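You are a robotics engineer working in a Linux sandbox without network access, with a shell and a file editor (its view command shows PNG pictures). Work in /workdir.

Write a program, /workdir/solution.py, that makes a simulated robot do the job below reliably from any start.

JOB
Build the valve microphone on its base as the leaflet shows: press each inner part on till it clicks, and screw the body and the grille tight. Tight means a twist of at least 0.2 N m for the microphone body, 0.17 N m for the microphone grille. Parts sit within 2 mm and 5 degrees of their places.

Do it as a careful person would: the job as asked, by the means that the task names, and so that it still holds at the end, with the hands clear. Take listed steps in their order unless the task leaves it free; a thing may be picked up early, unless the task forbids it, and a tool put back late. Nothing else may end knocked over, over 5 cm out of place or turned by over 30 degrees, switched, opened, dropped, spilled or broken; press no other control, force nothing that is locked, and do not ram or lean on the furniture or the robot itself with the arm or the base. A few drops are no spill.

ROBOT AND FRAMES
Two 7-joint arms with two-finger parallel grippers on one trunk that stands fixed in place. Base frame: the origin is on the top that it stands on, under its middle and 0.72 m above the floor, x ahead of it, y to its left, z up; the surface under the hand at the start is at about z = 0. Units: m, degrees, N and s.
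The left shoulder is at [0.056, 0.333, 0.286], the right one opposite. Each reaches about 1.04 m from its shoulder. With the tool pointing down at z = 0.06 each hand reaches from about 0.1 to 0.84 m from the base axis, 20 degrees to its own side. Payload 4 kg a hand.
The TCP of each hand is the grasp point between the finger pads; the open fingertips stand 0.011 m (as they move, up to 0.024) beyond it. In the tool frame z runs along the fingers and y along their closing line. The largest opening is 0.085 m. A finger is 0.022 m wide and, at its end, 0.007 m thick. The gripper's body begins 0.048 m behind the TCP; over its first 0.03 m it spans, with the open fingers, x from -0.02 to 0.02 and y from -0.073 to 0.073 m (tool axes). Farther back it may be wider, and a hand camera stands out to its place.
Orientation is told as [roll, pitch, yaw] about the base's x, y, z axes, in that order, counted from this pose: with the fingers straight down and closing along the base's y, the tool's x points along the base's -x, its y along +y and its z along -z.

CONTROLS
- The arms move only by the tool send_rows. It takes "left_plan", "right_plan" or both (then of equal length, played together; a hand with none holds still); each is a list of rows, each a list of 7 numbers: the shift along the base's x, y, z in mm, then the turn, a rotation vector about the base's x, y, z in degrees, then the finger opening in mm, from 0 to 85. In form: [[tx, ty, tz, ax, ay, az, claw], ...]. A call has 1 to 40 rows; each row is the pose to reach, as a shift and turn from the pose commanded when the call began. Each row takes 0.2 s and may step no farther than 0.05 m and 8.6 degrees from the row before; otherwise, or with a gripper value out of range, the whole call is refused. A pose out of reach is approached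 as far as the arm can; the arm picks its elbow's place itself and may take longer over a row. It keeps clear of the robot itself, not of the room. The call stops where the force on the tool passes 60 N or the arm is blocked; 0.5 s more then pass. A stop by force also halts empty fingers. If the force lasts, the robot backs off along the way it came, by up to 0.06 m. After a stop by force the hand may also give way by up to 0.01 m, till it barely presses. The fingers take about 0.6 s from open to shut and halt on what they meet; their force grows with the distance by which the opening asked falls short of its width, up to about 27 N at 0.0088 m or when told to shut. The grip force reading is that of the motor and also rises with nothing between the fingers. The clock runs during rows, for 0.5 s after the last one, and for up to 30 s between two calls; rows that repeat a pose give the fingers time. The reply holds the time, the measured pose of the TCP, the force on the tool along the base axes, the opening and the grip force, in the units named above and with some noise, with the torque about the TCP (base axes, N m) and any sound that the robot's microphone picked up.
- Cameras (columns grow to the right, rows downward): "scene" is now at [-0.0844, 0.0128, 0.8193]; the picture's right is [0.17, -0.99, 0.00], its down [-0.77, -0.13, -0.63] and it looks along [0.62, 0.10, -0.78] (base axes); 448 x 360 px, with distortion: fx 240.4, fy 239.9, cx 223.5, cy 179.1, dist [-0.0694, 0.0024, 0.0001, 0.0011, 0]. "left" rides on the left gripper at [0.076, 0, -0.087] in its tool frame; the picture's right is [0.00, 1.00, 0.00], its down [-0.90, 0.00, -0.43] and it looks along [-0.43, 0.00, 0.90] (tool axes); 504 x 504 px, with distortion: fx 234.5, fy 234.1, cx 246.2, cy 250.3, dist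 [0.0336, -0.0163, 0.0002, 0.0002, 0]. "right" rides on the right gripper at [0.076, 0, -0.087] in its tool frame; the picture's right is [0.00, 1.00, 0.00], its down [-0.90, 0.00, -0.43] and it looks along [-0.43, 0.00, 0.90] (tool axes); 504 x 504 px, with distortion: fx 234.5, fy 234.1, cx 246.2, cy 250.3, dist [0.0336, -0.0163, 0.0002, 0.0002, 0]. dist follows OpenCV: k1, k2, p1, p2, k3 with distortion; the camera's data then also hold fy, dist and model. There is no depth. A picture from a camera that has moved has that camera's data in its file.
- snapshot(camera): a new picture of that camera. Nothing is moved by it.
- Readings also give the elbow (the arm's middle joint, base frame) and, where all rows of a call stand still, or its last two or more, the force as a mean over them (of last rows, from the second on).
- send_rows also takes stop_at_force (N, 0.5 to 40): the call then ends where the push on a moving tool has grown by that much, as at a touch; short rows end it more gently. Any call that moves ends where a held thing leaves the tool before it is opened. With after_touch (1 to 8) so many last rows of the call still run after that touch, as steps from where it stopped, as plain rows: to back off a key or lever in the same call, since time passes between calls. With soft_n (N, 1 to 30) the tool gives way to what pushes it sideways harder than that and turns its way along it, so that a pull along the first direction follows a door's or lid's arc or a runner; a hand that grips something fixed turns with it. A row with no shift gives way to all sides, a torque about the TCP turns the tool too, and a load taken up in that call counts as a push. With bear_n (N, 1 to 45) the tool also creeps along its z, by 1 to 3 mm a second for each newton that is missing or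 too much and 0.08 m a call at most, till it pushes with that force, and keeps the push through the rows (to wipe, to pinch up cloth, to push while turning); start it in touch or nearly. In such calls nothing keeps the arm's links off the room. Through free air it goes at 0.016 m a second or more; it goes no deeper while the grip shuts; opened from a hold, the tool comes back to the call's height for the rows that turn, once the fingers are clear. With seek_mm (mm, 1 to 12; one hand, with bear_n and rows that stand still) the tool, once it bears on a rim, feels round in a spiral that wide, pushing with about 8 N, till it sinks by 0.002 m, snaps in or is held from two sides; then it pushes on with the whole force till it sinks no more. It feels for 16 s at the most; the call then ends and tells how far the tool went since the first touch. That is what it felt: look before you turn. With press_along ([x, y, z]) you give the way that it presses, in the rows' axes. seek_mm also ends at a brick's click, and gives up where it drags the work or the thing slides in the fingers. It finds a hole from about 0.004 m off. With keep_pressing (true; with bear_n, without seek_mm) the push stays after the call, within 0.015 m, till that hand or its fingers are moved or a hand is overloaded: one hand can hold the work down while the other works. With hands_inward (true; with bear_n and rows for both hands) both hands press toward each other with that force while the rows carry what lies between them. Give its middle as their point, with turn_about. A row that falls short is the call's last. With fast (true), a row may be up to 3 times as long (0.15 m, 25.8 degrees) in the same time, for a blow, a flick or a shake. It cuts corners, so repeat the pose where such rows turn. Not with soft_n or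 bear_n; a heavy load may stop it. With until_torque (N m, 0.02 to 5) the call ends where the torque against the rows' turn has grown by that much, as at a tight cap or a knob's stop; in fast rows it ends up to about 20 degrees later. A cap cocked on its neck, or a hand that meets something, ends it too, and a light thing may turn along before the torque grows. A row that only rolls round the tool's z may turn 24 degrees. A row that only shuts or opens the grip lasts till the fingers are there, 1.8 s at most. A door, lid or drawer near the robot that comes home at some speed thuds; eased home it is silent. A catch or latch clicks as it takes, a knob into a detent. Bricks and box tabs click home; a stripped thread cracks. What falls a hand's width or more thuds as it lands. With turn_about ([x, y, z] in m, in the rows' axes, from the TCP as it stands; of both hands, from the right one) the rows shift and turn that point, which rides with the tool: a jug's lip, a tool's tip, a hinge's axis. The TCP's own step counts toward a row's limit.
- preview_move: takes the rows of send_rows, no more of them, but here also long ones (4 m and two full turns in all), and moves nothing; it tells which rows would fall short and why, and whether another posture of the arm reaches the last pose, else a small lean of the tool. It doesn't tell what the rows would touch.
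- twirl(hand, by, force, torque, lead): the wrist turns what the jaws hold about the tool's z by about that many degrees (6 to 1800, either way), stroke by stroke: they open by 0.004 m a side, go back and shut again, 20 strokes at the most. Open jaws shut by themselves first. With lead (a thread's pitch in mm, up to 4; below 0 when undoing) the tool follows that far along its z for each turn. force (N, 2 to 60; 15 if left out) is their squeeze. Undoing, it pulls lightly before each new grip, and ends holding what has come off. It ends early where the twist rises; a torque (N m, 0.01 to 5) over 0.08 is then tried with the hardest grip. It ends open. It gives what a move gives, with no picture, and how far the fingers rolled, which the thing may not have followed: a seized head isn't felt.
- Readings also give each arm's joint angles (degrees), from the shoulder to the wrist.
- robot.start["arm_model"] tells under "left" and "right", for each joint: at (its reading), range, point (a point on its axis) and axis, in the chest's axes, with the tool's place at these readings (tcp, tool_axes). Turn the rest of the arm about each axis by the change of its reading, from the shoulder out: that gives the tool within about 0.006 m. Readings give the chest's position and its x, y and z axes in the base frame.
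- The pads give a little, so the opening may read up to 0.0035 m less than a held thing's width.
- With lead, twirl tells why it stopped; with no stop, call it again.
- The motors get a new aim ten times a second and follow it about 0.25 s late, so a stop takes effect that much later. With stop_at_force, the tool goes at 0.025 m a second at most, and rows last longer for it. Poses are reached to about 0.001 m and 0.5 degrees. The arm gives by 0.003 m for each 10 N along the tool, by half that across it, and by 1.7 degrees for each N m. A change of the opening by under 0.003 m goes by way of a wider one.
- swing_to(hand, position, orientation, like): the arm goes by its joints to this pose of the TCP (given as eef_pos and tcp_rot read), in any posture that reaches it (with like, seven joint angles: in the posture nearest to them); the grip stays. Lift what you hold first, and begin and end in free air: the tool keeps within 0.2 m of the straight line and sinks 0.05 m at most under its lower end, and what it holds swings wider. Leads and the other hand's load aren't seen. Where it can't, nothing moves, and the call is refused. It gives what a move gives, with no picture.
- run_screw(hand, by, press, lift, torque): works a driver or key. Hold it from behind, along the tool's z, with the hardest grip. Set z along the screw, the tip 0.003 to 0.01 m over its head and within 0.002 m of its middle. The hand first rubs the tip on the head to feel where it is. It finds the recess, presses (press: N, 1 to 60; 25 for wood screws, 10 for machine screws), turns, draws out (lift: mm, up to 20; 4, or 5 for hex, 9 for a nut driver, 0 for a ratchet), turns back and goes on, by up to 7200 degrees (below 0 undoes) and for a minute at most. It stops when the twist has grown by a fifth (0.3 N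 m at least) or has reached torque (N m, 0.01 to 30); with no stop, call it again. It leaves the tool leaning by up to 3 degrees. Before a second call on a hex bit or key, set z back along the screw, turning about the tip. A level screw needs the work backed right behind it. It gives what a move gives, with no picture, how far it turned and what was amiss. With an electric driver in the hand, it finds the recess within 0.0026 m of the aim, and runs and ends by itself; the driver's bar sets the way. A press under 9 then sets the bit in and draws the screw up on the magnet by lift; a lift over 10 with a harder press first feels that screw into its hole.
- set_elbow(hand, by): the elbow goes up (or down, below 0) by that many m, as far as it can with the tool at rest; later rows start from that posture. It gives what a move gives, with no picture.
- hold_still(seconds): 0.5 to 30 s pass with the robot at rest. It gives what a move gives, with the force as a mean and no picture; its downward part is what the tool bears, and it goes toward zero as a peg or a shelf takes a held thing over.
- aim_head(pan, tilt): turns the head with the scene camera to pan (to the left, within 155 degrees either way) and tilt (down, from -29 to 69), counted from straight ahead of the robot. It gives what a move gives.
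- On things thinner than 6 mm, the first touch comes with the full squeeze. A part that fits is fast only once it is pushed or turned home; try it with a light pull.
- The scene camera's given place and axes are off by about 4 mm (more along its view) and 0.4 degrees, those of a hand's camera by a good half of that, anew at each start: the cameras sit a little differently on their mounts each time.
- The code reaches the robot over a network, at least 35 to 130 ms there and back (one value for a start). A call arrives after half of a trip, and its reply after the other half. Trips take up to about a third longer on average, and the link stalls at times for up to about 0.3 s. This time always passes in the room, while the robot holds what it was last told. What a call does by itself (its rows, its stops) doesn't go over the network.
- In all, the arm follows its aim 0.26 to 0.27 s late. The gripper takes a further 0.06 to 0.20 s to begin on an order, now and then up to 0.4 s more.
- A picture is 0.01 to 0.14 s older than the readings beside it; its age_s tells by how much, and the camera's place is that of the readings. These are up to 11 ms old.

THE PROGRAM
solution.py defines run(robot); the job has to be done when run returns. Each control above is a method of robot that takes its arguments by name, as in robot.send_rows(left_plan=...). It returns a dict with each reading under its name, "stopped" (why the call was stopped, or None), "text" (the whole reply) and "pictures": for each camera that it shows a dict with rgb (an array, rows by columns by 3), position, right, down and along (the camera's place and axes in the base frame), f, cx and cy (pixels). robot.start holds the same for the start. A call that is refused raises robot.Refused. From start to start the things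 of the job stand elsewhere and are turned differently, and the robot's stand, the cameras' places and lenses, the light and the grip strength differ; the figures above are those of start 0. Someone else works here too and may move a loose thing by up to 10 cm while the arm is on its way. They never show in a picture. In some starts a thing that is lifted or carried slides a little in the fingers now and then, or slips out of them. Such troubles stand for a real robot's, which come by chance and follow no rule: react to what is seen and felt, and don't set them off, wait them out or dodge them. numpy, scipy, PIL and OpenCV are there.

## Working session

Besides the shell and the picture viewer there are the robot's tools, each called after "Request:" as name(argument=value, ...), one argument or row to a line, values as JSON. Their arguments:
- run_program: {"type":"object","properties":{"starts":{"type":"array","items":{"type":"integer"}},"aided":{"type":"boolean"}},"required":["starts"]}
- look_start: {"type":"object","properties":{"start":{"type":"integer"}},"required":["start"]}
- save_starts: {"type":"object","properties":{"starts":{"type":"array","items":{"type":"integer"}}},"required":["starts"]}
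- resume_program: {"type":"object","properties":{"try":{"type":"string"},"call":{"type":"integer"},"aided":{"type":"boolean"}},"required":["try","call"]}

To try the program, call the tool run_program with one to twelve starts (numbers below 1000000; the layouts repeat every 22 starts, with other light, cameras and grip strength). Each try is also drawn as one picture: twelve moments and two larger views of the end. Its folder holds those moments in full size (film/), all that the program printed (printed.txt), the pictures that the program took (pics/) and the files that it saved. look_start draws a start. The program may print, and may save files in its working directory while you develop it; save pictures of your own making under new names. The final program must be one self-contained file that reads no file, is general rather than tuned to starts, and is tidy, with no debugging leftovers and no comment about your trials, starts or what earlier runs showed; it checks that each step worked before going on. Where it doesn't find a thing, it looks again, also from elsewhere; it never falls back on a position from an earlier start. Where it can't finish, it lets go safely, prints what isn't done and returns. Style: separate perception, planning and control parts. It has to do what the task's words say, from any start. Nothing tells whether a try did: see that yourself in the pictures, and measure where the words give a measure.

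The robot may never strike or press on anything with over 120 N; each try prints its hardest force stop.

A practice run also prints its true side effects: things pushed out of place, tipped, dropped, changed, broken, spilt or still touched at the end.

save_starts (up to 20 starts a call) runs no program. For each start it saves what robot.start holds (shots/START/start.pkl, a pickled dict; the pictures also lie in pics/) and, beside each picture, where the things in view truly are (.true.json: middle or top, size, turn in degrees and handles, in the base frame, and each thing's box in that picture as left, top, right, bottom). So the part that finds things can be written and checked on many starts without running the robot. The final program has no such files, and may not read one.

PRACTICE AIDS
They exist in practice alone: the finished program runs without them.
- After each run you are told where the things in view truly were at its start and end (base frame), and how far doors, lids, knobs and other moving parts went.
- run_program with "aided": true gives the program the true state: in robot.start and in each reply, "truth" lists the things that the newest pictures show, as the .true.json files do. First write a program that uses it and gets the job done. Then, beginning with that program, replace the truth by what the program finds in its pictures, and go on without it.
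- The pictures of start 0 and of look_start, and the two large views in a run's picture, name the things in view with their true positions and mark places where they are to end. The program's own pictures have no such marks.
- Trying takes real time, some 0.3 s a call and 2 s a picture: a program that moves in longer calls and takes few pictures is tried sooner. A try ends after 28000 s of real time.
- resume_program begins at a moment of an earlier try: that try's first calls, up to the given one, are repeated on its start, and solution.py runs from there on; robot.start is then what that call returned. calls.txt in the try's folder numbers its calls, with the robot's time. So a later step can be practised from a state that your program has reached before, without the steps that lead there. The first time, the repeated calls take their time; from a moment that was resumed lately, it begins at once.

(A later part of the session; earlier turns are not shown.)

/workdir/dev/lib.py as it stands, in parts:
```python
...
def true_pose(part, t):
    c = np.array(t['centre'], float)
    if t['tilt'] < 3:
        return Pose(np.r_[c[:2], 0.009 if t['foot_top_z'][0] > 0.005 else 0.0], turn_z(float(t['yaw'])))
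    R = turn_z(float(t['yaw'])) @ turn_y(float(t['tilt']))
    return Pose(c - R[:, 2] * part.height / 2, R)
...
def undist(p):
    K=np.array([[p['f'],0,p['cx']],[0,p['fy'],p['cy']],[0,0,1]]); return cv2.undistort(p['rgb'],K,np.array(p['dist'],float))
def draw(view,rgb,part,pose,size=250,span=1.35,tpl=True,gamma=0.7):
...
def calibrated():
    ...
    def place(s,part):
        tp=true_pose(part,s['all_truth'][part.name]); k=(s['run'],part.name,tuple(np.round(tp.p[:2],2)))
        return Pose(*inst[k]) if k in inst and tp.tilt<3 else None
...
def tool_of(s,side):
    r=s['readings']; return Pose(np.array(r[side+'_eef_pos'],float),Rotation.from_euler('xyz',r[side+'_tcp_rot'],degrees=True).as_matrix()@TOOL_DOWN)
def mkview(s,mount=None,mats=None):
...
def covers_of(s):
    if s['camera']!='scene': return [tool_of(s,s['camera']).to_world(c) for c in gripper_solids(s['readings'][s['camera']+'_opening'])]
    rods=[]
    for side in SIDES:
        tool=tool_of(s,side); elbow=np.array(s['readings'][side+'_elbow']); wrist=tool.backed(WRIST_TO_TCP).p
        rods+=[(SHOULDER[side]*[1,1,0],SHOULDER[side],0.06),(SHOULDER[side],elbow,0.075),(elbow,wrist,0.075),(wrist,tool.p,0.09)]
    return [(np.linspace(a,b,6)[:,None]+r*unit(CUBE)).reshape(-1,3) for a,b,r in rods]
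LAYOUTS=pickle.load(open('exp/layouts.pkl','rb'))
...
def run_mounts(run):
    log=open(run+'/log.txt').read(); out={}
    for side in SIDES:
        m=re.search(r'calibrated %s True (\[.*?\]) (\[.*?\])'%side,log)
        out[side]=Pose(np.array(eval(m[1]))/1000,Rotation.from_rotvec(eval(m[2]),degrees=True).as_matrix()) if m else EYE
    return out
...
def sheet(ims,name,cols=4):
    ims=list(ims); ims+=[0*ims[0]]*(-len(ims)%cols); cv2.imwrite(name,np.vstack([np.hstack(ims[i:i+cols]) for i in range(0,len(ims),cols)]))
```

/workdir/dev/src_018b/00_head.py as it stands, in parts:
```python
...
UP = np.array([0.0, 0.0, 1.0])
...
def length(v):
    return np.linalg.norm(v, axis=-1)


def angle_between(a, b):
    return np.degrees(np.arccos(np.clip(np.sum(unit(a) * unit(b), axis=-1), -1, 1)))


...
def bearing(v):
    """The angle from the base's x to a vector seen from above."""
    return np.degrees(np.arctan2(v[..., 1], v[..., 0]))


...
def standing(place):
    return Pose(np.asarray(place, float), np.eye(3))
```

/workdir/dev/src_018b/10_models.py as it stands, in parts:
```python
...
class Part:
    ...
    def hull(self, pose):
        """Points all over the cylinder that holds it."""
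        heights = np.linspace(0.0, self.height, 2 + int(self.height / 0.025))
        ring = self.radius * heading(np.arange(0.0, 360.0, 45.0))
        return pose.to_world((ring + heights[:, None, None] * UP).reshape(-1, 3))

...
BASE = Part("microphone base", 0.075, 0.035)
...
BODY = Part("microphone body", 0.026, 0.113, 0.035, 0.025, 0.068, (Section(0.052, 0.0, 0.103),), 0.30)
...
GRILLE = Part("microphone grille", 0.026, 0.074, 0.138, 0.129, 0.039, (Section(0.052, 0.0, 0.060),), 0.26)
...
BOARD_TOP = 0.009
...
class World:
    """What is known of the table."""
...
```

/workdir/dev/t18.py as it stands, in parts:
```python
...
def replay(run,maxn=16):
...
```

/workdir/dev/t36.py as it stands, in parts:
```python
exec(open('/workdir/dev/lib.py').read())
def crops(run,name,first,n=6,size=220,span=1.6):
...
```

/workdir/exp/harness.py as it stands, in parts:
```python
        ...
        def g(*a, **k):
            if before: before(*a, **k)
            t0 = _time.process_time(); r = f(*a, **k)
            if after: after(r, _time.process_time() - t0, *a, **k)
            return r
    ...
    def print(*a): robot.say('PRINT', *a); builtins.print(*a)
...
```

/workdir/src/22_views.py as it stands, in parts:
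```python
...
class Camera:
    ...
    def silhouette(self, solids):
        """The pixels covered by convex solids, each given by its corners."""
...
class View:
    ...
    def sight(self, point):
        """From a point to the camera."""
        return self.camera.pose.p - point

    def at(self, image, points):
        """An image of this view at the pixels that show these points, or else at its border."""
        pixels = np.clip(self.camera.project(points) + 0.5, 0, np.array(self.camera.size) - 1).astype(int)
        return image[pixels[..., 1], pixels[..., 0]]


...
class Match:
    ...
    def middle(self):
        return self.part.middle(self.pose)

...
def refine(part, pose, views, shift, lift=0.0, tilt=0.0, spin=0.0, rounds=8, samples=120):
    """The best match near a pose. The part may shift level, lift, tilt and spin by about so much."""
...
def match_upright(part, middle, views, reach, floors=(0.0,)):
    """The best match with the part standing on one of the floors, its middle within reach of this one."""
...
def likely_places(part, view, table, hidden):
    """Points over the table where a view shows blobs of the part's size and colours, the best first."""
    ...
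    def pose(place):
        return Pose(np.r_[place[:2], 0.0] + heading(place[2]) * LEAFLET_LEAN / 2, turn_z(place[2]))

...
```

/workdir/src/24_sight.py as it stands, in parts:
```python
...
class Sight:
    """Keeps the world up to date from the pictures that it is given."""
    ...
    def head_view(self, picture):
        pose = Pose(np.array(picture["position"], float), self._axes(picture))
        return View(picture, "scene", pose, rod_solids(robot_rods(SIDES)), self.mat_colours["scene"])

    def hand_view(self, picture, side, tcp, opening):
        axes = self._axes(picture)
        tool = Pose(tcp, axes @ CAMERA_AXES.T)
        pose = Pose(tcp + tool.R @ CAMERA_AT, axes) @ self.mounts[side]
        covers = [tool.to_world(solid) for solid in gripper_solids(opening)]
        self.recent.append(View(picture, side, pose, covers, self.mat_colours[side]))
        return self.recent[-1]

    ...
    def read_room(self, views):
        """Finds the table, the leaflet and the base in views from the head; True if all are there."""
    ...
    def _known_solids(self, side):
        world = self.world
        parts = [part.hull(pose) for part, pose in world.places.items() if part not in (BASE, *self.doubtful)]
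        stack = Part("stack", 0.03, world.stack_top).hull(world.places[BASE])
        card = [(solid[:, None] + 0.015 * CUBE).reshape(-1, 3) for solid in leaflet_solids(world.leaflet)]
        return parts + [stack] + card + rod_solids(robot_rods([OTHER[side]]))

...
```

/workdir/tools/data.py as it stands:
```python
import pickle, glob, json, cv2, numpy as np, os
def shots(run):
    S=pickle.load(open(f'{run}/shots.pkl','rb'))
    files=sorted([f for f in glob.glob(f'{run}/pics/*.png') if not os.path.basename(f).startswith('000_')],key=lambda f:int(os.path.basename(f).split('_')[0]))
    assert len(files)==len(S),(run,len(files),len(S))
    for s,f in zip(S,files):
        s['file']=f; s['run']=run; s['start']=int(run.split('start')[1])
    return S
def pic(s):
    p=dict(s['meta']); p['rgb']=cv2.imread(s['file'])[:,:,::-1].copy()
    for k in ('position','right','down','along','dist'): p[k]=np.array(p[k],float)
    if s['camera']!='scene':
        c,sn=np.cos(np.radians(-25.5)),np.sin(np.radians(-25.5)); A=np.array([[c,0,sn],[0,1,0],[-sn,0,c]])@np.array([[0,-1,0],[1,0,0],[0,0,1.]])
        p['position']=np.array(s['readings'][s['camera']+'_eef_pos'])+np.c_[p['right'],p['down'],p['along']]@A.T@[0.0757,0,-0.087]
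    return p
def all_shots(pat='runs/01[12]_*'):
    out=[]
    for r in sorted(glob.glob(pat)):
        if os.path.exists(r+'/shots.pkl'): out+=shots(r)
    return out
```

View /workdir/view/drops.png

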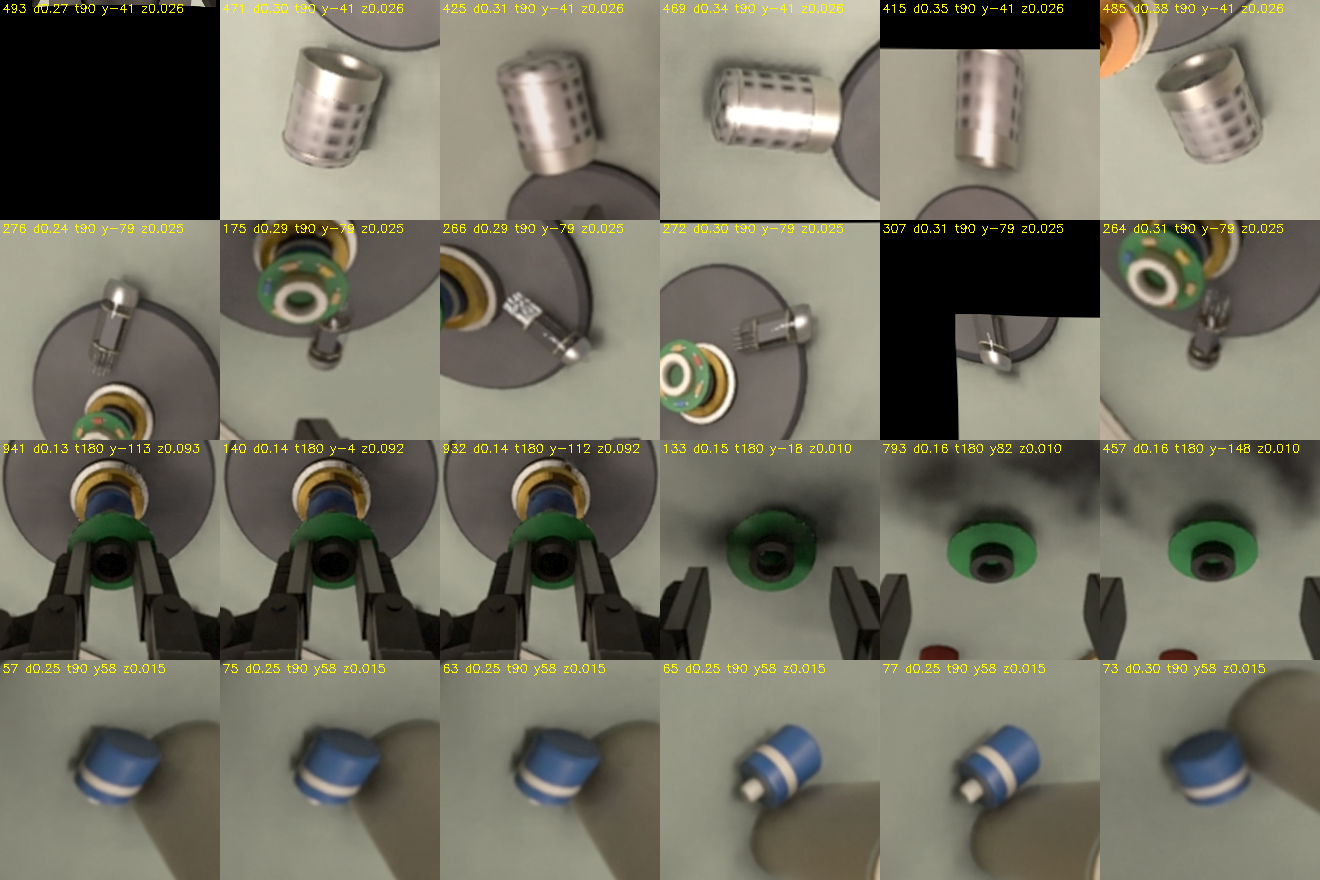

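```bash
cd /workdir; cat > dev/replay.py <<'EOF'
exec(open('/workdir/dev/lib.py').read())
def first_after(run,text):
    L=open(run+'/log.txt').read().split('\n'); i=[k for k,l in enumerate(L) if text in l][0]
    return int([l for l in L[i:] if l[:1].isdigit()][0].split()[0])+1
def setup(run,first,missing,mounted=()):
    S=shots(run); sight=Sight(World()); w=sight.world
    views=[]
    for s in S:
        if s['camera']=='scene':
            views.append(sight.head_view(pic(s)))
            if sight.read_room(views): break
    sight.mounts=run_mounts(run); T={**LAYOUTS[int(run.split('start')[1])%22],**[s for s in S if s['call']>=first][0]['all_truth']}
    w.mounted=list(mounted); w.places[BASE]=standing(np.array(T[BASE.name]['centre'])*[1,1,0])
    for p in w.loose:
        if p not in missing and p.name in T: w.places[p]=true_pose(p,T[p.name])
    return sight,[s for s in S if s['call']>=first and s['camera']!='scene'],S[-1]['all_truth']
def hv(sight,s): return sight.hand_view(pic(s),s['camera'],np.array(s['readings'][s['camera']+'_eef_pos']),s['readings'][s['camera']+'_opening'])
def report(part,pose,T): t=T[part.name]; return 'err %s tilt %.0f/%d'%(np.round((part.middle(pose)-t['centre'])*1000,1),pose.tilt,t['tilt'])
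EOF
cat > dev/t37.py <<'EOF'
exec(open('/workdir/dev/replay.py').read())
run='runs/021_start156'; sight,S,T=setup(run,0,[BODY]); w=sight.world; ims=[]
c=np.array(T[BODY.name]['centre']); pose=true_pose(BODY,T[BODY.name])
for s in S:
    if not any(t['name']==BODY.name for t in s['truth']): continue
    v=hv(sight,s); d=length(v.sight(c))
    if d>0.65: continue
    hidden=v.camera.silhouette(sight._known_solids(v.side)); pl=likely_places(BODY,v,w.table,hidden)[:4]; pl2=likely_places(BODY,v,w.table,hidden&False)[:4]
    m=refine(BODY,pose,[v],0.002); g=match_upright(GRILLE,c,[v],0.01,(0,BOARD_TOP))
    print(s['call'],s['tag'],'d%.2f sl%.0f az%.0f'%(d,angle_between(v.sight(c),UP),bearing(v.sight(c))),'hid %.2f open %.2f'%(v.at(hidden,BODY.hull(pose)).mean(),v.at(v.open,BODY.hull(pose)).mean()),'score %.2f grille %.2f'%(m.score,g.score),'places',np.round(length((pl-c)[:,:2]),2),np.round(length((pl2-c)[:,:2]),2))
    if len(ims)<18: im=draw(v,undist(pic(s)),BODY,pose,200,1.8,tpl=False); cv2.putText(im,str(s['call']),(2,12),0,0.4,(0,255,255)); ims.append(im)
sheet(ims,'view/b156.png',6)
EOF
time python3 dev/t37.py
```

```text
9 look microphone base d0.38 sl52 az-11 hid 0.69 open 0.77 score 0.70 grille 0.74 places [0.05] [0.01]
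11 look microphone base d0.39 sl61 az-32 hid 0.75 open 0.04 score 0.08 grille 0.15 places [] []
13 look microphone base d0.36 sl49 az-52 hid 0.52 open 0.60 score 0.47 grille 0.64 places [0.04] [0.02]
18 look microphone base d0.31 sl39 az-8 hid 0.52 open 0.42 score 0.35 grille 0.54 places [0.03] [0.03]
20 look microphone base d0.41 sl54 az-16 hid 0.71 open 0.00 score 0.04 grille 0.07 places [] []
22 look microphone base d0.42 sl55 az-38 hid 0.67 open 0.10 score 0.13 grille 0.22 places [] [0.21]
24 search d0.49 sl63 az-55 hid 0.65 open 0.15 score 0.20 grille 0.32 places [] []
28 search d0.21 sl6 az156 hid 0.00 open 1.00 score 1.05 grille 0.61 places [0.01] [0.13]
30 search d0.30 sl9 az-39 hid 0.04 open 1.00 score 0.99 grille 0.62 places [0.01] [0.01]
32 search d0.37 sl53 az56 hid 0.50 open 0.38 score 0.32 grille 0.53 places [0.05] [0.05]
34 search d0.46 sl63 az-68 hid 0.02 open 0.00 score 0.00 grille 0.00 places [] []
36 search d0.30 sl9 az88 hid 0.00 open 1.00 score 0.95 grille 0.61 places [0.01] [0.01]
40 search d0.46 sl60 az112 hid 0.02 open 1.00 score 1.05 grille 0.76 places [0.04 0.12] [0.18 0.04 0.12 0.26]
43 search d0.49 sl48 az135 hid 0.00 open 1.00 score 0.94 grille 0.76 places [0.] [0.01 0.18 0.38]
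46 search d0.30 sl9 az-6 hid 0.08 open 1.00 score 1.02 grille 0.64 places [0.01] []
48 search d0.52 sl54 az-94 hid 0.12 open 0.00 score 0.00 grille 0.00 places [] []
51 search d0.41 sl40 az-153 hid 0.00 open 0.00 score 0.00 grille 0.00 places [] [0.32]
54 search d0.57 sl58 az71 hid 0.00 open 0.00 score 0.00 grille 0.00 places [] []
56 search d0.63 sl53 az95 hid 0.00 open 0.54 score 0.46 grille 0.65 places [0.04] [0.04 0.27 0.25]
58 search d0.29 sl41 az-54 hid 0.40 open 1.00 score 1.05 grille 0.67 places [0.02] [0.01 0.06]
60 search d0.30 sl10 az107 hid 0.00 open 1.00 score 0.97 grille 0.57 places [0.01] [0.01]
62 search d0.61 sl50 az-111 hid 0.00 open 0.00 score 0.00 grille 0.00 places [] [0.34]
64 search d0.32 sl17 az-74 hid 0.02 open 1.00 score 0.99 grille 0.37 places [0.01] [0.01]
66 search d0.30 sl10 az108 hid 0.00 open 1.00 score 0.94 grille 0.57 places [0.01] [0.01]
68 search d0.57 sl53 az-56 hid 0.00 open 0.00 score 0.00 grille 0.00 places [] []
70 search d0.49 sl34 az-139 hid 0.00 open 0.85 score 0.70 grille 0.55 places [0.01] [0.01]
72 search d0.48 sl38 az163 hid 0.00 open 0.83 score 0.73 grille 0.57 places [0.02] [0.01 0.29 0.22 0.24]
89 look output transformer d0.58 sl75 az-61 hid 0.58 open 0.04 score 0.04 grille 0.00 places [] [0.33]
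93 pre output transformer d0.63 sl76 az-74 hid 0.79 open 0.00 score 0.00 grille 0.00 places [] []
95 pre output transformer d0.62 sl80 az-74 hid 0.92 open 0.00 score 0.00 grille 0.00 places [] []
103 base d0.33 sl67 az-17 hid 0.79 open 0.06 score 0.07 grille 0.12 places [] []
120 look round circuit board d0.46 sl71 az-55 hid 0.69 open 0.52 score 0.48 grille 0.64 places [0.11] [0.05]
122 look round circuit board d0.64 sl76 az-71 hid 0.88 open 0.00 score 0.00 grille 0.00 places [] []
126 pre round circuit board d0.51 sl72 az-68 hid 0.60 open 0.00 score 0.00 grille 0.00 places [] []
128 pre round circuit board d0.49 sl79 az-68 hid 0.71 open 0.00 score 0.00 grille 0.00 places [] []
136 base d0.34 sl64 az-17 hid 0.77 open 0.15 score 0.14 grille 0.22 places [] []
151 look microphone valve d0.37 sl67 az-49 hid 0.67 open 0.04 score 0.06 grille 0.02 places [0.47] []
154 look microphone valve d0.41 sl65 az-92 hid 0.10 open 0.00 score 0.00 grille 0.00 places [] []
158 pre microphone valve d0.39 sl65 az-59 hid 0.67 open 0.00 score 0.03 grille 0.03 places [] []
160 pre microphone valve d0.37 sl71 az-59 hid 0.75 open 0.00 score 0.00 grille 0.00 places [] []
167 base d0.36 sl60 az-17 hid 0.75 open 0.25 score 0.23 grille 0.35 places [] []
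181 look valve damper d0.54 sl72 az-70 hid 0.75 open 0.00 score 0.03 grille 0.05 places [] [0.33]
183 look valve damper d0.35 sl54 az-78 hid 0.00 open 0.00 score 0.00 grille 0.00 places [] [0.22]
185 look valve damper d0.53 sl68 az-94 hid 0.00 open 0.02 score 0.03 grille 0.04 places [] [0.33]
188 pre valve damper d0.48 sl71 az-79 hid 0.10 open 0.00 score 0.00 grille 0.00 places [] []
190 pre valve damper d0.46 sl78 az-78 hid 0.25 open 0.00 score 0.00 grille 0.00 places [] []
202 search d0.63 sl61 az-78 hid 0.23 open 0.00 score 0.00 grille 0.00 places [] [0.22]
204 search d0.35 sl55 az-91 hid 0.81 open 0.00 score 0.00 grille 0.00 places [] []
206 search d0.45 sl47 az-47 hid 0.00 open 0.00 score 0.00 grille 0.00 places [] []
208 search d0.42 sl42 az-43 hid 0.02 open 0.21 score 0.24 grille 0.36 places [] [0.2]
210 search d0.35 sl27 az-50 hid 0.04 open 0.10 score 0.15 grille 0.26 places [] []
212 search d0.43 sl27 az-59 hid 0.15 open 1.00 score 1.15 grille 0.53 places [0.01] [0.02 0.51]
214 search d0.30 sl9 az87 hid 0.00 open 1.00 score 0.96 grille 0.60 places [0.01] [0.01]
225 search d0.39 sl58 az-79 hid 1.00 open 0.00 score 0.00 grille 0.00 places [0.52] [0.52]
227 search d0.44 sl27 az12 hid 0.31 open 0.98 score 0.98 grille 0.48 places [0.01] [0.02]
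229 search d0.30 sl10 az148 hid 0.00 open 1.00 score 0.97 grille 0.53 places [0.01] [0.01]
231 search d0.45 sl27 az155 hid 0.00 open 1.00 score 1.09 grille 0.45 places [0.01] [0.02]
233 search d0.30 sl9 az-37 hid 0.04 open 1.00 score 0.99 grille 0.64 places [0.01] [0.01]
235 search d0.31 sl9 az-75 hid 0.00 open 1.00 score 1.02 grille 0.63 places [0.01] []
237 search d0.30 sl9 az86 hid 0.00 open 1.00 score 0.95 grille 0.59 places [0.01] [0.01]
241 search d0.56 sl57 az-162 hid 1.00 open 0.00 score 0.00 grille 0.00 places [] [0.24 0.28]
245 search d0.43 sl45 az101 hid 0.00 open 0.94 score 0.92 grille 0.75 places [0.01] [0.  0.2]
247 search d0.30 sl9 az-102 hid 0.00 open 1.00 score 0.99 grille 0.57 places [0.01] [0.01]
255 search d0.30 sl9 az-86 hid 0.00 open 1.00 score 1.00 grille 0.67 places [0.01] [0.01]
257 search d0.53 sl45 az56 hid 0.00 open 0.00 score 0.00 grille 0.00 places [] []
259 search d0.56 sl47 az75 hid 0.00 open 0.00 score 0.00 grille 0.00 places [] []
261 search d0.59 sl51 az97 hid 1.00 open 0.00 score 0.00 grille 0.00 places [] [0.2 0.2]
264 look valve damper d0.60 sl76 az-67 hid 0.79 open 0.00 score 0.00 grille 0.00 places [] []
266 look valve damper d0.42 sl69 az-50 hid 0.77 open 0.62 score 0.53 grille 0.67 places [0.1] [0.01]
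270 pre valve damper d0.49 sl72 az-66 hid 0.75 open 0.00 score 0.00 grille 0.00 places [] []
272 pre valve damper d0.47 sl79 az-66 hid 0.90 open 0.00 score 0.00 grille 0.00 places [] []
279 base d0.37 sl57 az-17 hid 0.71 open 0.31 score 0.28 grille 0.37 places [] []
293 search d0.40 sl49 az-33 hid 0.67 open 1.00 score 1.05 grille 0.76 places [0.04] [0.01 0.08]
295 search d0.30 sl9 az86 hid 0.00 open 1.00 score 0.95 grille 0.57 places [0.01] [0.01]
297 search d0.59 sl70 az-58 hid 0.65 open 0.00 score 0.03 grille 0.03 places [] []
299 search d0.55 sl67 az-90 hid 0.00 open 0.00 score 0.00 grille 0.00 places [] []
301 search d0.58 sl67 az-102 hid 0.06 open 0.00 score 0.00 grille 0.00 places [] []
303 search d0.47 sl53 az-81 hid 0.00 open 0.00 score 0.00 grille 0.00 places [] []
309 search d0.43 sl54 az-69 hid 0.00 open 0.00 score 0.00 grille 0.00 places [] [0.33]
315 search d0.43 sl45 az-105 hid 0.00 open 1.00 score 1.15 grille 0.74 places [0.01 0.06] [0.06 0.01]
317 search d0.30 sl9 az88 hid 0.00 open 1.00 score 0.94 grille 0.59 places [0.01] [0.01]
322 search d0.59 sl62 az-163 hid 1.00 open 0.00 score 0.00 grille 0.00 places [] [0.46 0.13 0.31 0.21]
326 search d0.26 sl10 az115 hid 0.00 open 1.00 score 0.96 grille 0.55 places [0.01] [0.02]
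328 search d0.30 sl9 az-102 hid 0.00 open 1.00 score 1.01 grille 0.57 places [0.01] [0.01]
333 search d0.61 sl63 az114 hid 0.02 open 1.00 score 0.94 grille 0.65 places [0.05 0.06] [0.05 0.21 0.14 0.21]
336 search d0.30 sl10 az-86 hid 0.00 open 1.00 score 0.98 grille 0.64 places [0.01] [0.01]
341 search d0.58 sl61 az169 hid 1.00 open 0.04 score 0.11 grille 0.09 places [] [0.44 0.23 0.21 0.11]
344 search d0.38 sl34 az157 hid 0.40 open 0.00 score 0.00 grille 0.00 places [] []
346 search d0.29 sl36 az-17 hid 0.50 open 1.00 score 1.05 grille 0.64 places [0.02] [0.01 0.05]
348 search d0.30 sl10 az161 hid 0.00 open 1.00 score 0.95 grille 0.50 places [0.01] [0.01 0.41]
350 search d0.64 sl65 az-104 hid 0.00 open 0.00 score 0.00 grille 0.00 places [] []
359 search d0.59 sl59 az103 hid 0.00 open 1.00 score 0.91 grille 0.78 places [0.03 0.1 ] [0.03 0.1  0.19 0.22]
361 search d0.30 sl9 az-85 hid 0.00 open 1.00 score 0.98 grille 0.67 places [0.01] [0.01]
363 search d0.34 sl42 az77 hid 0.00 open 0.00 score 0.00 grille 0.00 places [] []
365 search d0.59 sl70 az81 hid 0.12 open 0.00 score 0.08 grille 0.10 places [] [0.21 0.26 0.29]
367 search d0.42 sl30 az127 hid 0.00 open 0.33 score 0.34 grille 0.46 places [0.03] [0.23]
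369 search d0.43 sl51 az95 hid 0.00 open 0.00 score 0.00 grille 0.00 places [] []
371 search d0.41 sl48 az128 hid 1.00 open 0.00 score 0.00 grille 0.00 places [] []<string>:22: RuntimeWarning: invalid value encountered in scalar power

real	1m3.032s
user	1m0.103s
sys	0m1.220s
```

View /workdir/view/b156.png

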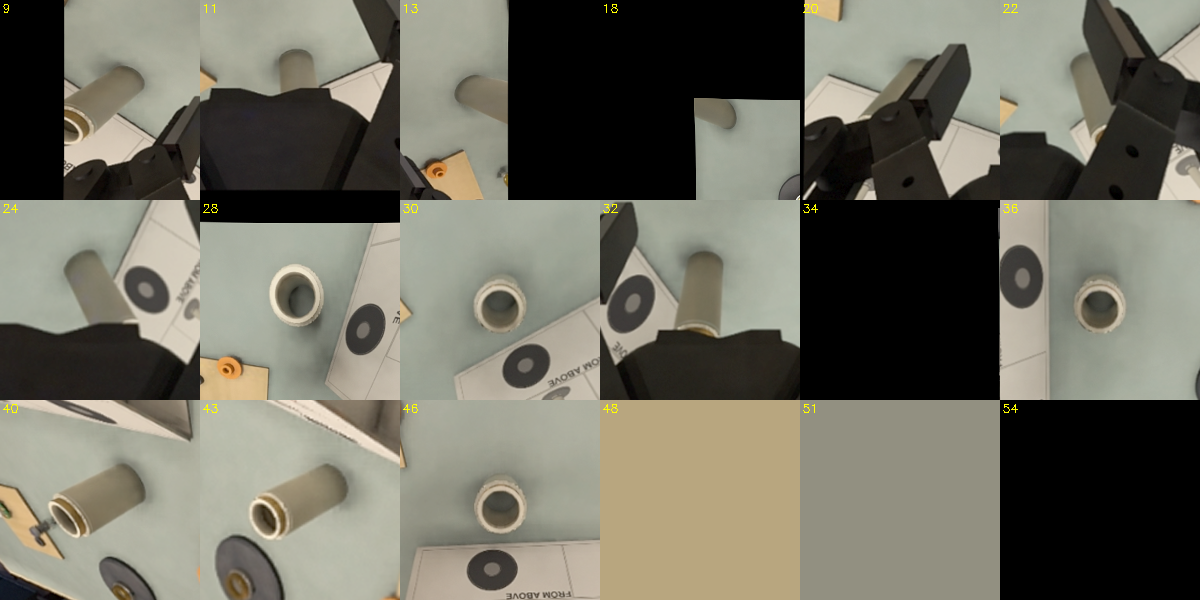

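```bash
cd /workdir && wc -l src/*.py && cat src/00_head.py src/10_models.py src/15_robot.py
```

```text
   136 src/00_head.py
   104 src/10_models.py
   161 src/15_robot.py
   156 src/20_looks.py
   390 src/22_views.py
   233 src/24_sight.py
   363 src/35_plan.py
   206 src/40_control.py
   389 src/50_job.py
  2138 total
"""Builds the valve microphone on its base.

The file has four parts:
  1. geometry and the models of the parts,
  2. perception: pictures -> where the parts, the base and the leaflet are,
  3. planning: kinematics, clearance, paths, views and grasps,
  4. control: moving, gripping, pressing, screwing, and the job itself.
Lengths are in metres and angles in degrees unless a name says otherwise.
"""
import heapq
import itertools
from collections import deque
from dataclasses import dataclass, field

import cv2
import numpy as np
from scipy import ndimage
from scipy.spatial.transform import Rotation

# =====================================================================================
# Geometry
# =====================================================================================

UP = np.array([0.0, 0.0, 1.0])
TOOL_DOWN = np.diag([-1.0, 1.0, -1.0])      # the tool's axes at roll, pitch, yaw = 0


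def unit(v):
    v = np.asarray(v, float)
    return v / np.maximum(np.linalg.norm(v, axis=-1, keepdims=True), 1e-12)


def length(v):
    return np.linalg.norm(v, axis=-1)


def angle_between(a, b):
    return np.degrees(np.arccos(np.clip(np.sum(unit(a) * unit(b), axis=-1), -1, 1)))


def wrap(angle):
    return (angle + 180.0) % 360.0 - 180.0


def grid(*ranges):
    """All combinations of the values, one flat array for each range."""
    return [g.ravel().astype(float) for g in np.meshgrid(*ranges, indexing="ij")]


def heading(angle):
    """Level unit vector(s) at this angle from the base's x."""
    a = np.radians(angle)
    return np.stack([np.cos(a), np.sin(a), np.zeros_like(a)], axis=-1)


def bearing(v):
    """The angle from the base's x to a vector seen from above."""
    return np.degrees(np.arctan2(v[..., 1], v[..., 0]))


def turn(axis, angle):
    """Rotation matrix (or a stack of them) about an axis."""
    return Rotation.from_rotvec(unit(axis) * np.radians(angle)[..., None]).as_matrix()


def turn_z(angle):
    return turn(UP, angle)


def turn_y(angle):
    return turn([0.0, 1.0, 0.0], angle)


def rotation_vector(R):
    return Rotation.from_matrix(R).as_rotvec(degrees=True)


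def roll_pitch_yaw(R):
    """The turns about x, y and z, in that order, that make up a rotation matrix."""
    yaw = bearing(R[:, 0])
    rest = turn_z(-yaw) @ R
    return np.r_[np.degrees(np.arctan2([-rest[1, 2], -rest[2, 0]], [rest[1, 1], rest[0, 0]])), yaw]


def frame_along(axis, hint=(0.31, 0.95, 0.0)):
    """A rotation matrix with this z axis and its y axis as near to the hint as can be."""
    z = unit(axis)
    x = np.cross(hint, z)
    x = unit(x if length(x) > 1e-3 else np.cross(UP, z))
    return np.stack([x, np.cross(z, x), z], axis=-1)


def cylinder_gap(beside, beyond):
    """The distance to a cylinder of points that are so far outside its wall and beyond its ends."""
    return np.where((beside > 0) & (beyond > 0), np.hypot(beside, beyond), np.maximum(beside, beyond))


@dataclass
class Pose:
    """A frame: its origin p and its axes, the columns of R."""
    p: np.ndarray
    R: np.ndarray

    @property
    def axis(self):
        return self.R[..., 2]

    @property
    def tilt(self):
        return float(angle_between(self.axis, UP))

    def __matmul__(self, other):
        return Pose(self.p + (self.R @ other.p[..., None])[..., 0], self.R @ other.R)

    def __getitem__(self, index):
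        return Pose(self.p[index], self.R[index])

    def inverse(self):
        back = np.swapaxes(self.R, -1, -2)
        return Pose(-(back @ self.p[..., None])[..., 0], back)

    def to_world(self, points):
        return points @ np.swapaxes(self.R, -1, -2) + self.p[..., None, :]

    def to_local(self, points):
        return (points - self.p) @ self.R

    def shifted(self, by):
        return Pose(self.p + by, self.R)

    def backed(self, distance):
        return Pose(self.p - distance * self.axis, self.R)


def standing(place):
    return Pose(np.asarray(place, float), np.eye(3))


# =====================================================================================
# Models: the parts, as the leaflet shows them
# =====================================================================================


@dataclass(frozen=True)
class Section:
    """A stretch of a part's axis by which it can be held."""
    width: float
    low: float
    high: float
    floor: float = -1.0     # the pads have to stay above this, where the part is wider below
    yaws: tuple = tuple(range(0, 360, 15))


@dataclass(frozen=True, eq=False)
class Part:
    """A part. Its frame has its origin in the middle of its bottom and z along its axis."""
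    name: str
    radius: float
    height: float
    entry: float = 0.0      # its bottom's height where it meets the rim of its seat
    seat: float = 0.0       # its bottom's height when it is home
    grip_tip: float = 0.0   # the fingertips' height above its bottom while it is mounted
    sections: tuple = ()    # the first one is held while it is mounted
    torque: float = 0.0     # the twist to screw it on with; none if it is pressed on
    round: bool = True      # if not, it has two faces, along its y, and one is to face the base's front
    steady: bool = True     # whether it can be relied on to stand when it is set down

    @property
    def top(self):
        return self.seat + self.height

    @property
    def size(self):
        """The radius of the ball that holds it."""
        return float(np.hypot(self.radius, self.height / 2))

    @property
    def grip_width(self):
        return self.sections[0].width

    def middle(self, pose):
        return pose.p + pose.axis * self.height / 2

    def hull(self, pose):
        """Points all over the cylinder that holds it."""
        heights = np.linspace(0.0, self.height, 2 + int(self.height / 0.025))
        ring = self.radius * heading(np.arange(0.0, 360.0, 45.0))
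        return pose.to_world((ring + heights[:, None, None] * UP).reshape(-1, 3))

    def gap(self, pose, points):
        """How far points are from that cylinder; below zero inside it."""
        x, y, z = pose.to_local(points).T
        return cylinder_gap(np.hypot(x, y) - self.radius, np.maximum(-z, z - self.height))


BASE = Part("microphone base", 0.075, 0.035)
BASE_PLATE = 0.012
BADGE_RADIUS, BADGE_HEIGHT = 0.027, 0.021       # the badge on its collar marks the base's front
TRANSFORMER = Part("output transformer", 0.015, 0.033, 0.035, 0.025, 0.0135,
                   (Section(0.030, 0.0, 0.026),))
CIRCUIT = Part("round circuit board", 0.0205, 0.020, 0.058, 0.051, 0.0125,
               (Section(0.023, 0.010, 0.020, 0.0115), Section(0.041, 0.008, 0.010)))
VALVE = Part("microphone valve", 0.0105, 0.053, 0.071, 0.065, 0.028, (Section(0.021, 0.009, 0.047),))
DAMPER = Part("valve damper", 0.0145, 0.015, 0.118, 0.106, 0.004, (Section(0.029, 0.0, 0.015),))
BODY = Part("microphone body", 0.026, 0.113, 0.035, 0.025, 0.068, (Section(0.052, 0.0, 0.103),), 0.30)
MOUNT = Part("capsule mount", 0.0205, 0.021, 0.138, 0.132, 0.0135,
             (Section(0.019, 0.012, 0.021, 0.013), Section(0.041, 0.007, 0.011)))
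CAPSULE = Part("microphone capsule", 0.017, 0.048, 0.153, 0.145, 0.022,
               (Section(0.012, 0.018, 0.044, 0.015, (0, 180)), Section(0.034, 0.029, 0.033, 0.015, (90, 270))),
               round=False, steady=False)
GRILLE = Part("microphone grille", 0.026, 0.074, 0.138, 0.129, 0.039, (Section(0.052, 0.0, 0.060),), 0.26)
ORDER = (TRANSFORMER, CIRCUIT, VALVE, DAMPER, BODY, MOUNT, CAPSULE, GRILLE)

THREAD_PITCH = 0.0015
BOARD_TOP = 0.009

# The leaflet's frame: origin in the middle of the card's lower edge, x the way it faces.
LEAFLET_WIDTH, LEAFLET_HEIGHT, LEAFLET_LEAN, LEAFLET_DEPTH = 0.42, 0.264, 0.15, 0.193


@dataclass
class World:
    """What is known of the table."""
    table: np.ndarray = None                        # the corners of its mat, anticlockwise
    leaflet: Pose = None
    places: dict = field(default_factory=dict)      # the base and the loose parts -> Pose
    front: float = None                             # the bearing of the base's badge
    mounted: list = field(default_factory=list)

    @property
    def loose(self):
        return [part for part in ORDER if part not in self.mounted]

    @property
    def missing(self):
        return [part for part in [BASE] + self.loose if part not in self.places]

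    @property
    def stack_top(self):
        return max(part.top for part in [BASE] + self.mounted)


# =====================================================================================
# Models: the robot
# =====================================================================================

SIDES = ("left", "right")
OTHER = {"left": "right", "right": "left"}
MIRROR = {"left": 1.0, "right": -1.0}
SHOULDER = {side: np.array([0.06, 0.33 * MIRROR[side], 0.2858]) for side in SIDES}
UPPER_ARM, FOREARM, WRIST_TO_TCP = 0.4208, 0.3143, 0.3095
JOINT_LOW = np.array([-160.0, -115.0, -160.0, 9.0, -160.0, -111.0, -160.0])
JOINT_HIGH = np.array([160.0, 115.0, 160.0, 140.0, 160.0, 111.0, 160.0])
FLANGE = np.diag([-1.0, -1.0, 1.0])
PARK = np.array([-75.0, 8.0, 0.0, 82.0, 0.0, 85.0, 0.0])


def forward(side, q):
    """Elbow, wrist and tool pose for joint angles q (..., 7)."""
    m = MIRROR[side]
    q = np.moveaxis(np.asarray(q, float), -1, 0)
    upper = turn_z(-m * q[0]) @ turn_y(q[1]) @ turn_z(m * q[2])
    lower = upper @ turn_y(q[3])
    R = lower @ turn_z(m * q[4]) @ turn_y(q[5]) @ turn_z(m * q[6]) @ FLANGE
    elbow = SHOULDER[side] + UPPER_ARM * upper[..., 2]
    wrist = elbow + FOREARM * lower[..., 2]
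    return elbow, wrist, Pose(wrist + WRIST_TO_TCP * R[..., 2], R)


def inverse(side, tool):
    """Joint angles, elbow at its highest, for tool pose(s), and whether they are in range."""
    m = MIRROR[side]
    w = tool.p - WRIST_TO_TCP * tool.axis - SHOULDER[side]
    d = length(w)
    bend = (d ** 2 - UPPER_ARM ** 2 - FOREARM ** 2) / (2 * UPPER_ARM * FOREARM)
    lift = (d ** 2 + UPPER_ARM ** 2 - FOREARM ** 2) / (2 * UPPER_ARM * d)
    azimuth = bearing(w)
    q4 = np.degrees(np.arccos(np.clip(bend, -1, 1)))
    q2 = angle_between(w, UP) - np.degrees(np.arccos(np.clip(lift, -1, 1)))
    M = np.swapaxes(turn_z(azimuth) @ turn_y(q2 + q4), -1, -2) @ tool.R @ FLANGE
    q5 = np.degrees(np.arctan2(M[..., 1, 2], M[..., 0, 2]))
    q6 = np.degrees(np.arccos(np.clip(M[..., 2, 2], -1, 1)))
    q7 = np.degrees(np.arctan2(M[..., 2, 1], -M[..., 2, 0]))
    flip = np.abs(q5) > 100
    q = np.stack([-m * azimuth, q2, np.zeros_like(q2), q4, m * wrap(q5 + 180 * flip),
                  np.where(flip, -q6, q6), m * wrap(q7 + 180 * flip)], axis=-1)
    return q, np.all((q > JOINT_LOW) & (q < JOINT_HIGH), axis=-1)


def leaning_tool(side, point, lean):
    """The tool at a point, leaning away from the shoulder, its camera on the far side."""
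    return Pose(point, turn_z(bearing(SHOULDER[side] - point)) @ turn_y(lean) @ TOOL_DOWN)


WIDE_OPEN = 0.085
CAMERA_AT = np.array([0.0757, 0.0, -0.087])
CAMERA_AXES = turn_y(-25.5) @ turn_z(90.0)      # right, down, along in the tool's frame
TRUNK = (((0.0, 0.0, 0.0), (0.0, 0.0, 0.09), 0.053), ((0.065, 0.0, 0.075), (-0.14, 0.0, 0.075), 0.042),
         ((0.0, 0.0, 0.08), (-0.075, 0.0, 0.68), 0.036))
HEAD = ((-0.09, 0.0, 0.66), (-0.1, 0.0, 0.92), 0.09)


def finger_reach(opening):
    """How far the fingertips stand beyond the TCP."""
    return float(np.interp(opening, [0.0, 0.03, 0.052, 0.07, 0.085],
                           [0.0241, 0.0237, 0.0205, 0.016, 0.0109]))


def hand_balls(opening, shuts_to=None):
    """Balls (x, y, z, radius) in the tool's frame that cover the hand."""
    tip, y = finger_reach(opening if shuts_to is None else shuts_to), opening / 2
    finger = [(x, y + out, tip, 0.0) for x in (-0.011, 0.011) for out in (0.0, 0.007)]
    finger += [(x, y + 0.004, tip - back, 0.004) for x in (-0.007, 0.0, 0.007)
               for back in (0.004, 0.012)]
    finger += [(x, y + 0.007, tip - 0.024, 0.007) for x in (-0.005, 0.005)]
    finger += [(0.0, y + 0.013, tip - 0.038, 0.013), (0.0, y + 0.017, tip - 0.056, 0.017),
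               (0.0, min(y + 0.02, 0.054), -0.066, 0.021), (0.0, 0.018, -0.07, 0.022)]
    finger += [(x, 0.018, -0.044, 0.013) for x in (-0.008, 0.008)]
    rest = [(0.0, 0.0, -0.10, 0.041), (0.0, 0.0, -0.14, 0.045), (0.0, 0.0, -0.19, 0.05),
            (0.0, 0.0, -0.25, 0.052), (0.076, 0.0, -0.095, 0.024), (0.05, 0.0, -0.115, 0.02)]
    return np.concatenate([finger, np.array(finger) * [1, -1, 1, 1], rest])


def hand_height(tools, opening):
    """The height of the hand's lowest point for each of these tool poses."""
    balls = hand_balls(opening)
    return tools.p[:, 2] + (tools.R[:, 2] @ balls[:, :3].T - balls[:, 3]).min(axis=1)


def gripper_solids(opening):
    """The corners, in the tool's frame, of convex solids that cover what its camera sees of the gripper."""
    def slab(x, y0, y1, z):
        return [(side * x, y, z) for side in (-1, 1) for y in (y0, y1)]

    tip, y = finger_reach(opening), opening / 2 - 0.003
    finger = np.array(slab(0.013, y, y + 0.013, tip + 0.002) + slab(0.013, y, y + 0.03, tip - 0.04))
    links = np.array(slab(0.021, y, y + 0.036, tip - 0.036) + slab(0.021, 0.008, 0.075, -0.064))
    palm = np.array(slab(0.02, -0.03, 0.03, -0.045) + slab(0.038, -0.045, 0.045, -0.075))
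    return [finger, finger * [1, -1, 1], links, links * [1, -1, 1], palm]


def load_balls(part, hold):
    """Balls that cover a part held with the tool at the pose hold in the part's frame."""
    points = part.hull(hold.inverse())
    return np.c_[points, np.zeros(len(points))]


def robot_rods(parked):
    """(start, end, radius) of the trunk, the shoulders' posts and the arms that are parked."""
    rods = [*TRUNK] + [(SHOULDER[side] * [1, 1, 0], SHOULDER[side] + 0.05 * UP, 0.052) for side in SIDES]
    for side in parked:
        elbow, wrist, tool = forward(side, PARK)
        rods += [(SHOULDER[side], elbow, 0.07), (elbow, wrist, 0.07), (wrist, tool.p, 0.10)]
    return rods


class Obstacles:
    """All that one arm has to keep clear of: cylinders, and the leaflet as a prism."""

    def __init__(self, world, side, without=()):
        rods = robot_rods([OTHER[side]]) + [HEAD]
        for part, pose in world.places.items():
            if part in without:
                continue
            if part is BASE:
                rods.append((pose.p, pose.p + BASE_PLATE * UP, BASE.radius))
                rods.append((pose.p, pose.p + world.stack_top * UP, BODY.radius))
            else:
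                rods.append((pose.p, pose.p + part.height * pose.axis, part.radius))
        self.start, end, self.radius = (np.array(column, float) for column in zip(*rods))
        self.axis, self.length = unit(end - self.start), length(end - self.start)
        self.leaflet = world.leaflet

    def distance(self, points):
        flat = points.reshape(-1, 3)
        along = flat @ self.axis.T - np.sum(self.start * self.axis, axis=1)
        square = (np.sum(flat ** 2, axis=1)[:, None] - 2 * flat @ self.start.T
                  + np.sum(self.start ** 2, axis=1))
        beside = np.sqrt(np.maximum(square - along ** 2, 0.0)) - self.radius
        gaps = cylinder_gap(beside, np.maximum(-along, along - self.length)).min(axis=1)
        if self.leaflet is not None:
            x, y, z = self.leaflet.to_local(flat).T
            front = unit([LEAFLET_HEIGHT, LEAFLET_LEAN])
            back = unit([-LEAFLET_HEIGHT, LEAFLET_DEPTH - LEAFLET_LEAN])
            faces = [front[0] * x + front[1] * z, back[0] * (x + LEAFLET_DEPTH) + back[1] * z,
                     np.abs(y) - LEAFLET_WIDTH / 2, z - LEAFLET_HEIGHT]
            gaps = np.minimum(gaps, np.max(faces, axis=0) - 0.005)
        return gaps.reshape(points.shape[:-1])

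    def clearance(self, side, q, balls):
        """For postures q (n, 7): the least gap to any obstacle, and the lowest point's height."""
        elbow, wrist, tool = forward(side, q)
        upper = [SHOULDER[side] + share * (elbow - SHOULDER[side]) for share in (0.45, 0.65, 0.85)]
        lower = [elbow + share * (wrist - elbow) for share in (0.0, 0.25, 0.5, 0.75, 1.0)]
        points = np.concatenate([tool.to_world(balls[:, :3]), np.stack(upper + lower, axis=1)], axis=1)
        radii = np.r_[balls[:, 3], 0.055, 0.055, 0.06, 0.065, 0.06, 0.055, 0.052, 0.052]
        return (self.distance(points) - radii).min(axis=1), (points[..., 2] - radii).min(axis=1)

    def in_sight(self, eye, point, width):
        line = np.linspace(eye, point + 0.03 * unit(eye - point), 25)
        return bool(np.all(self.distance(line) > width * np.linspace(0.0, 1.0, 25)))
```

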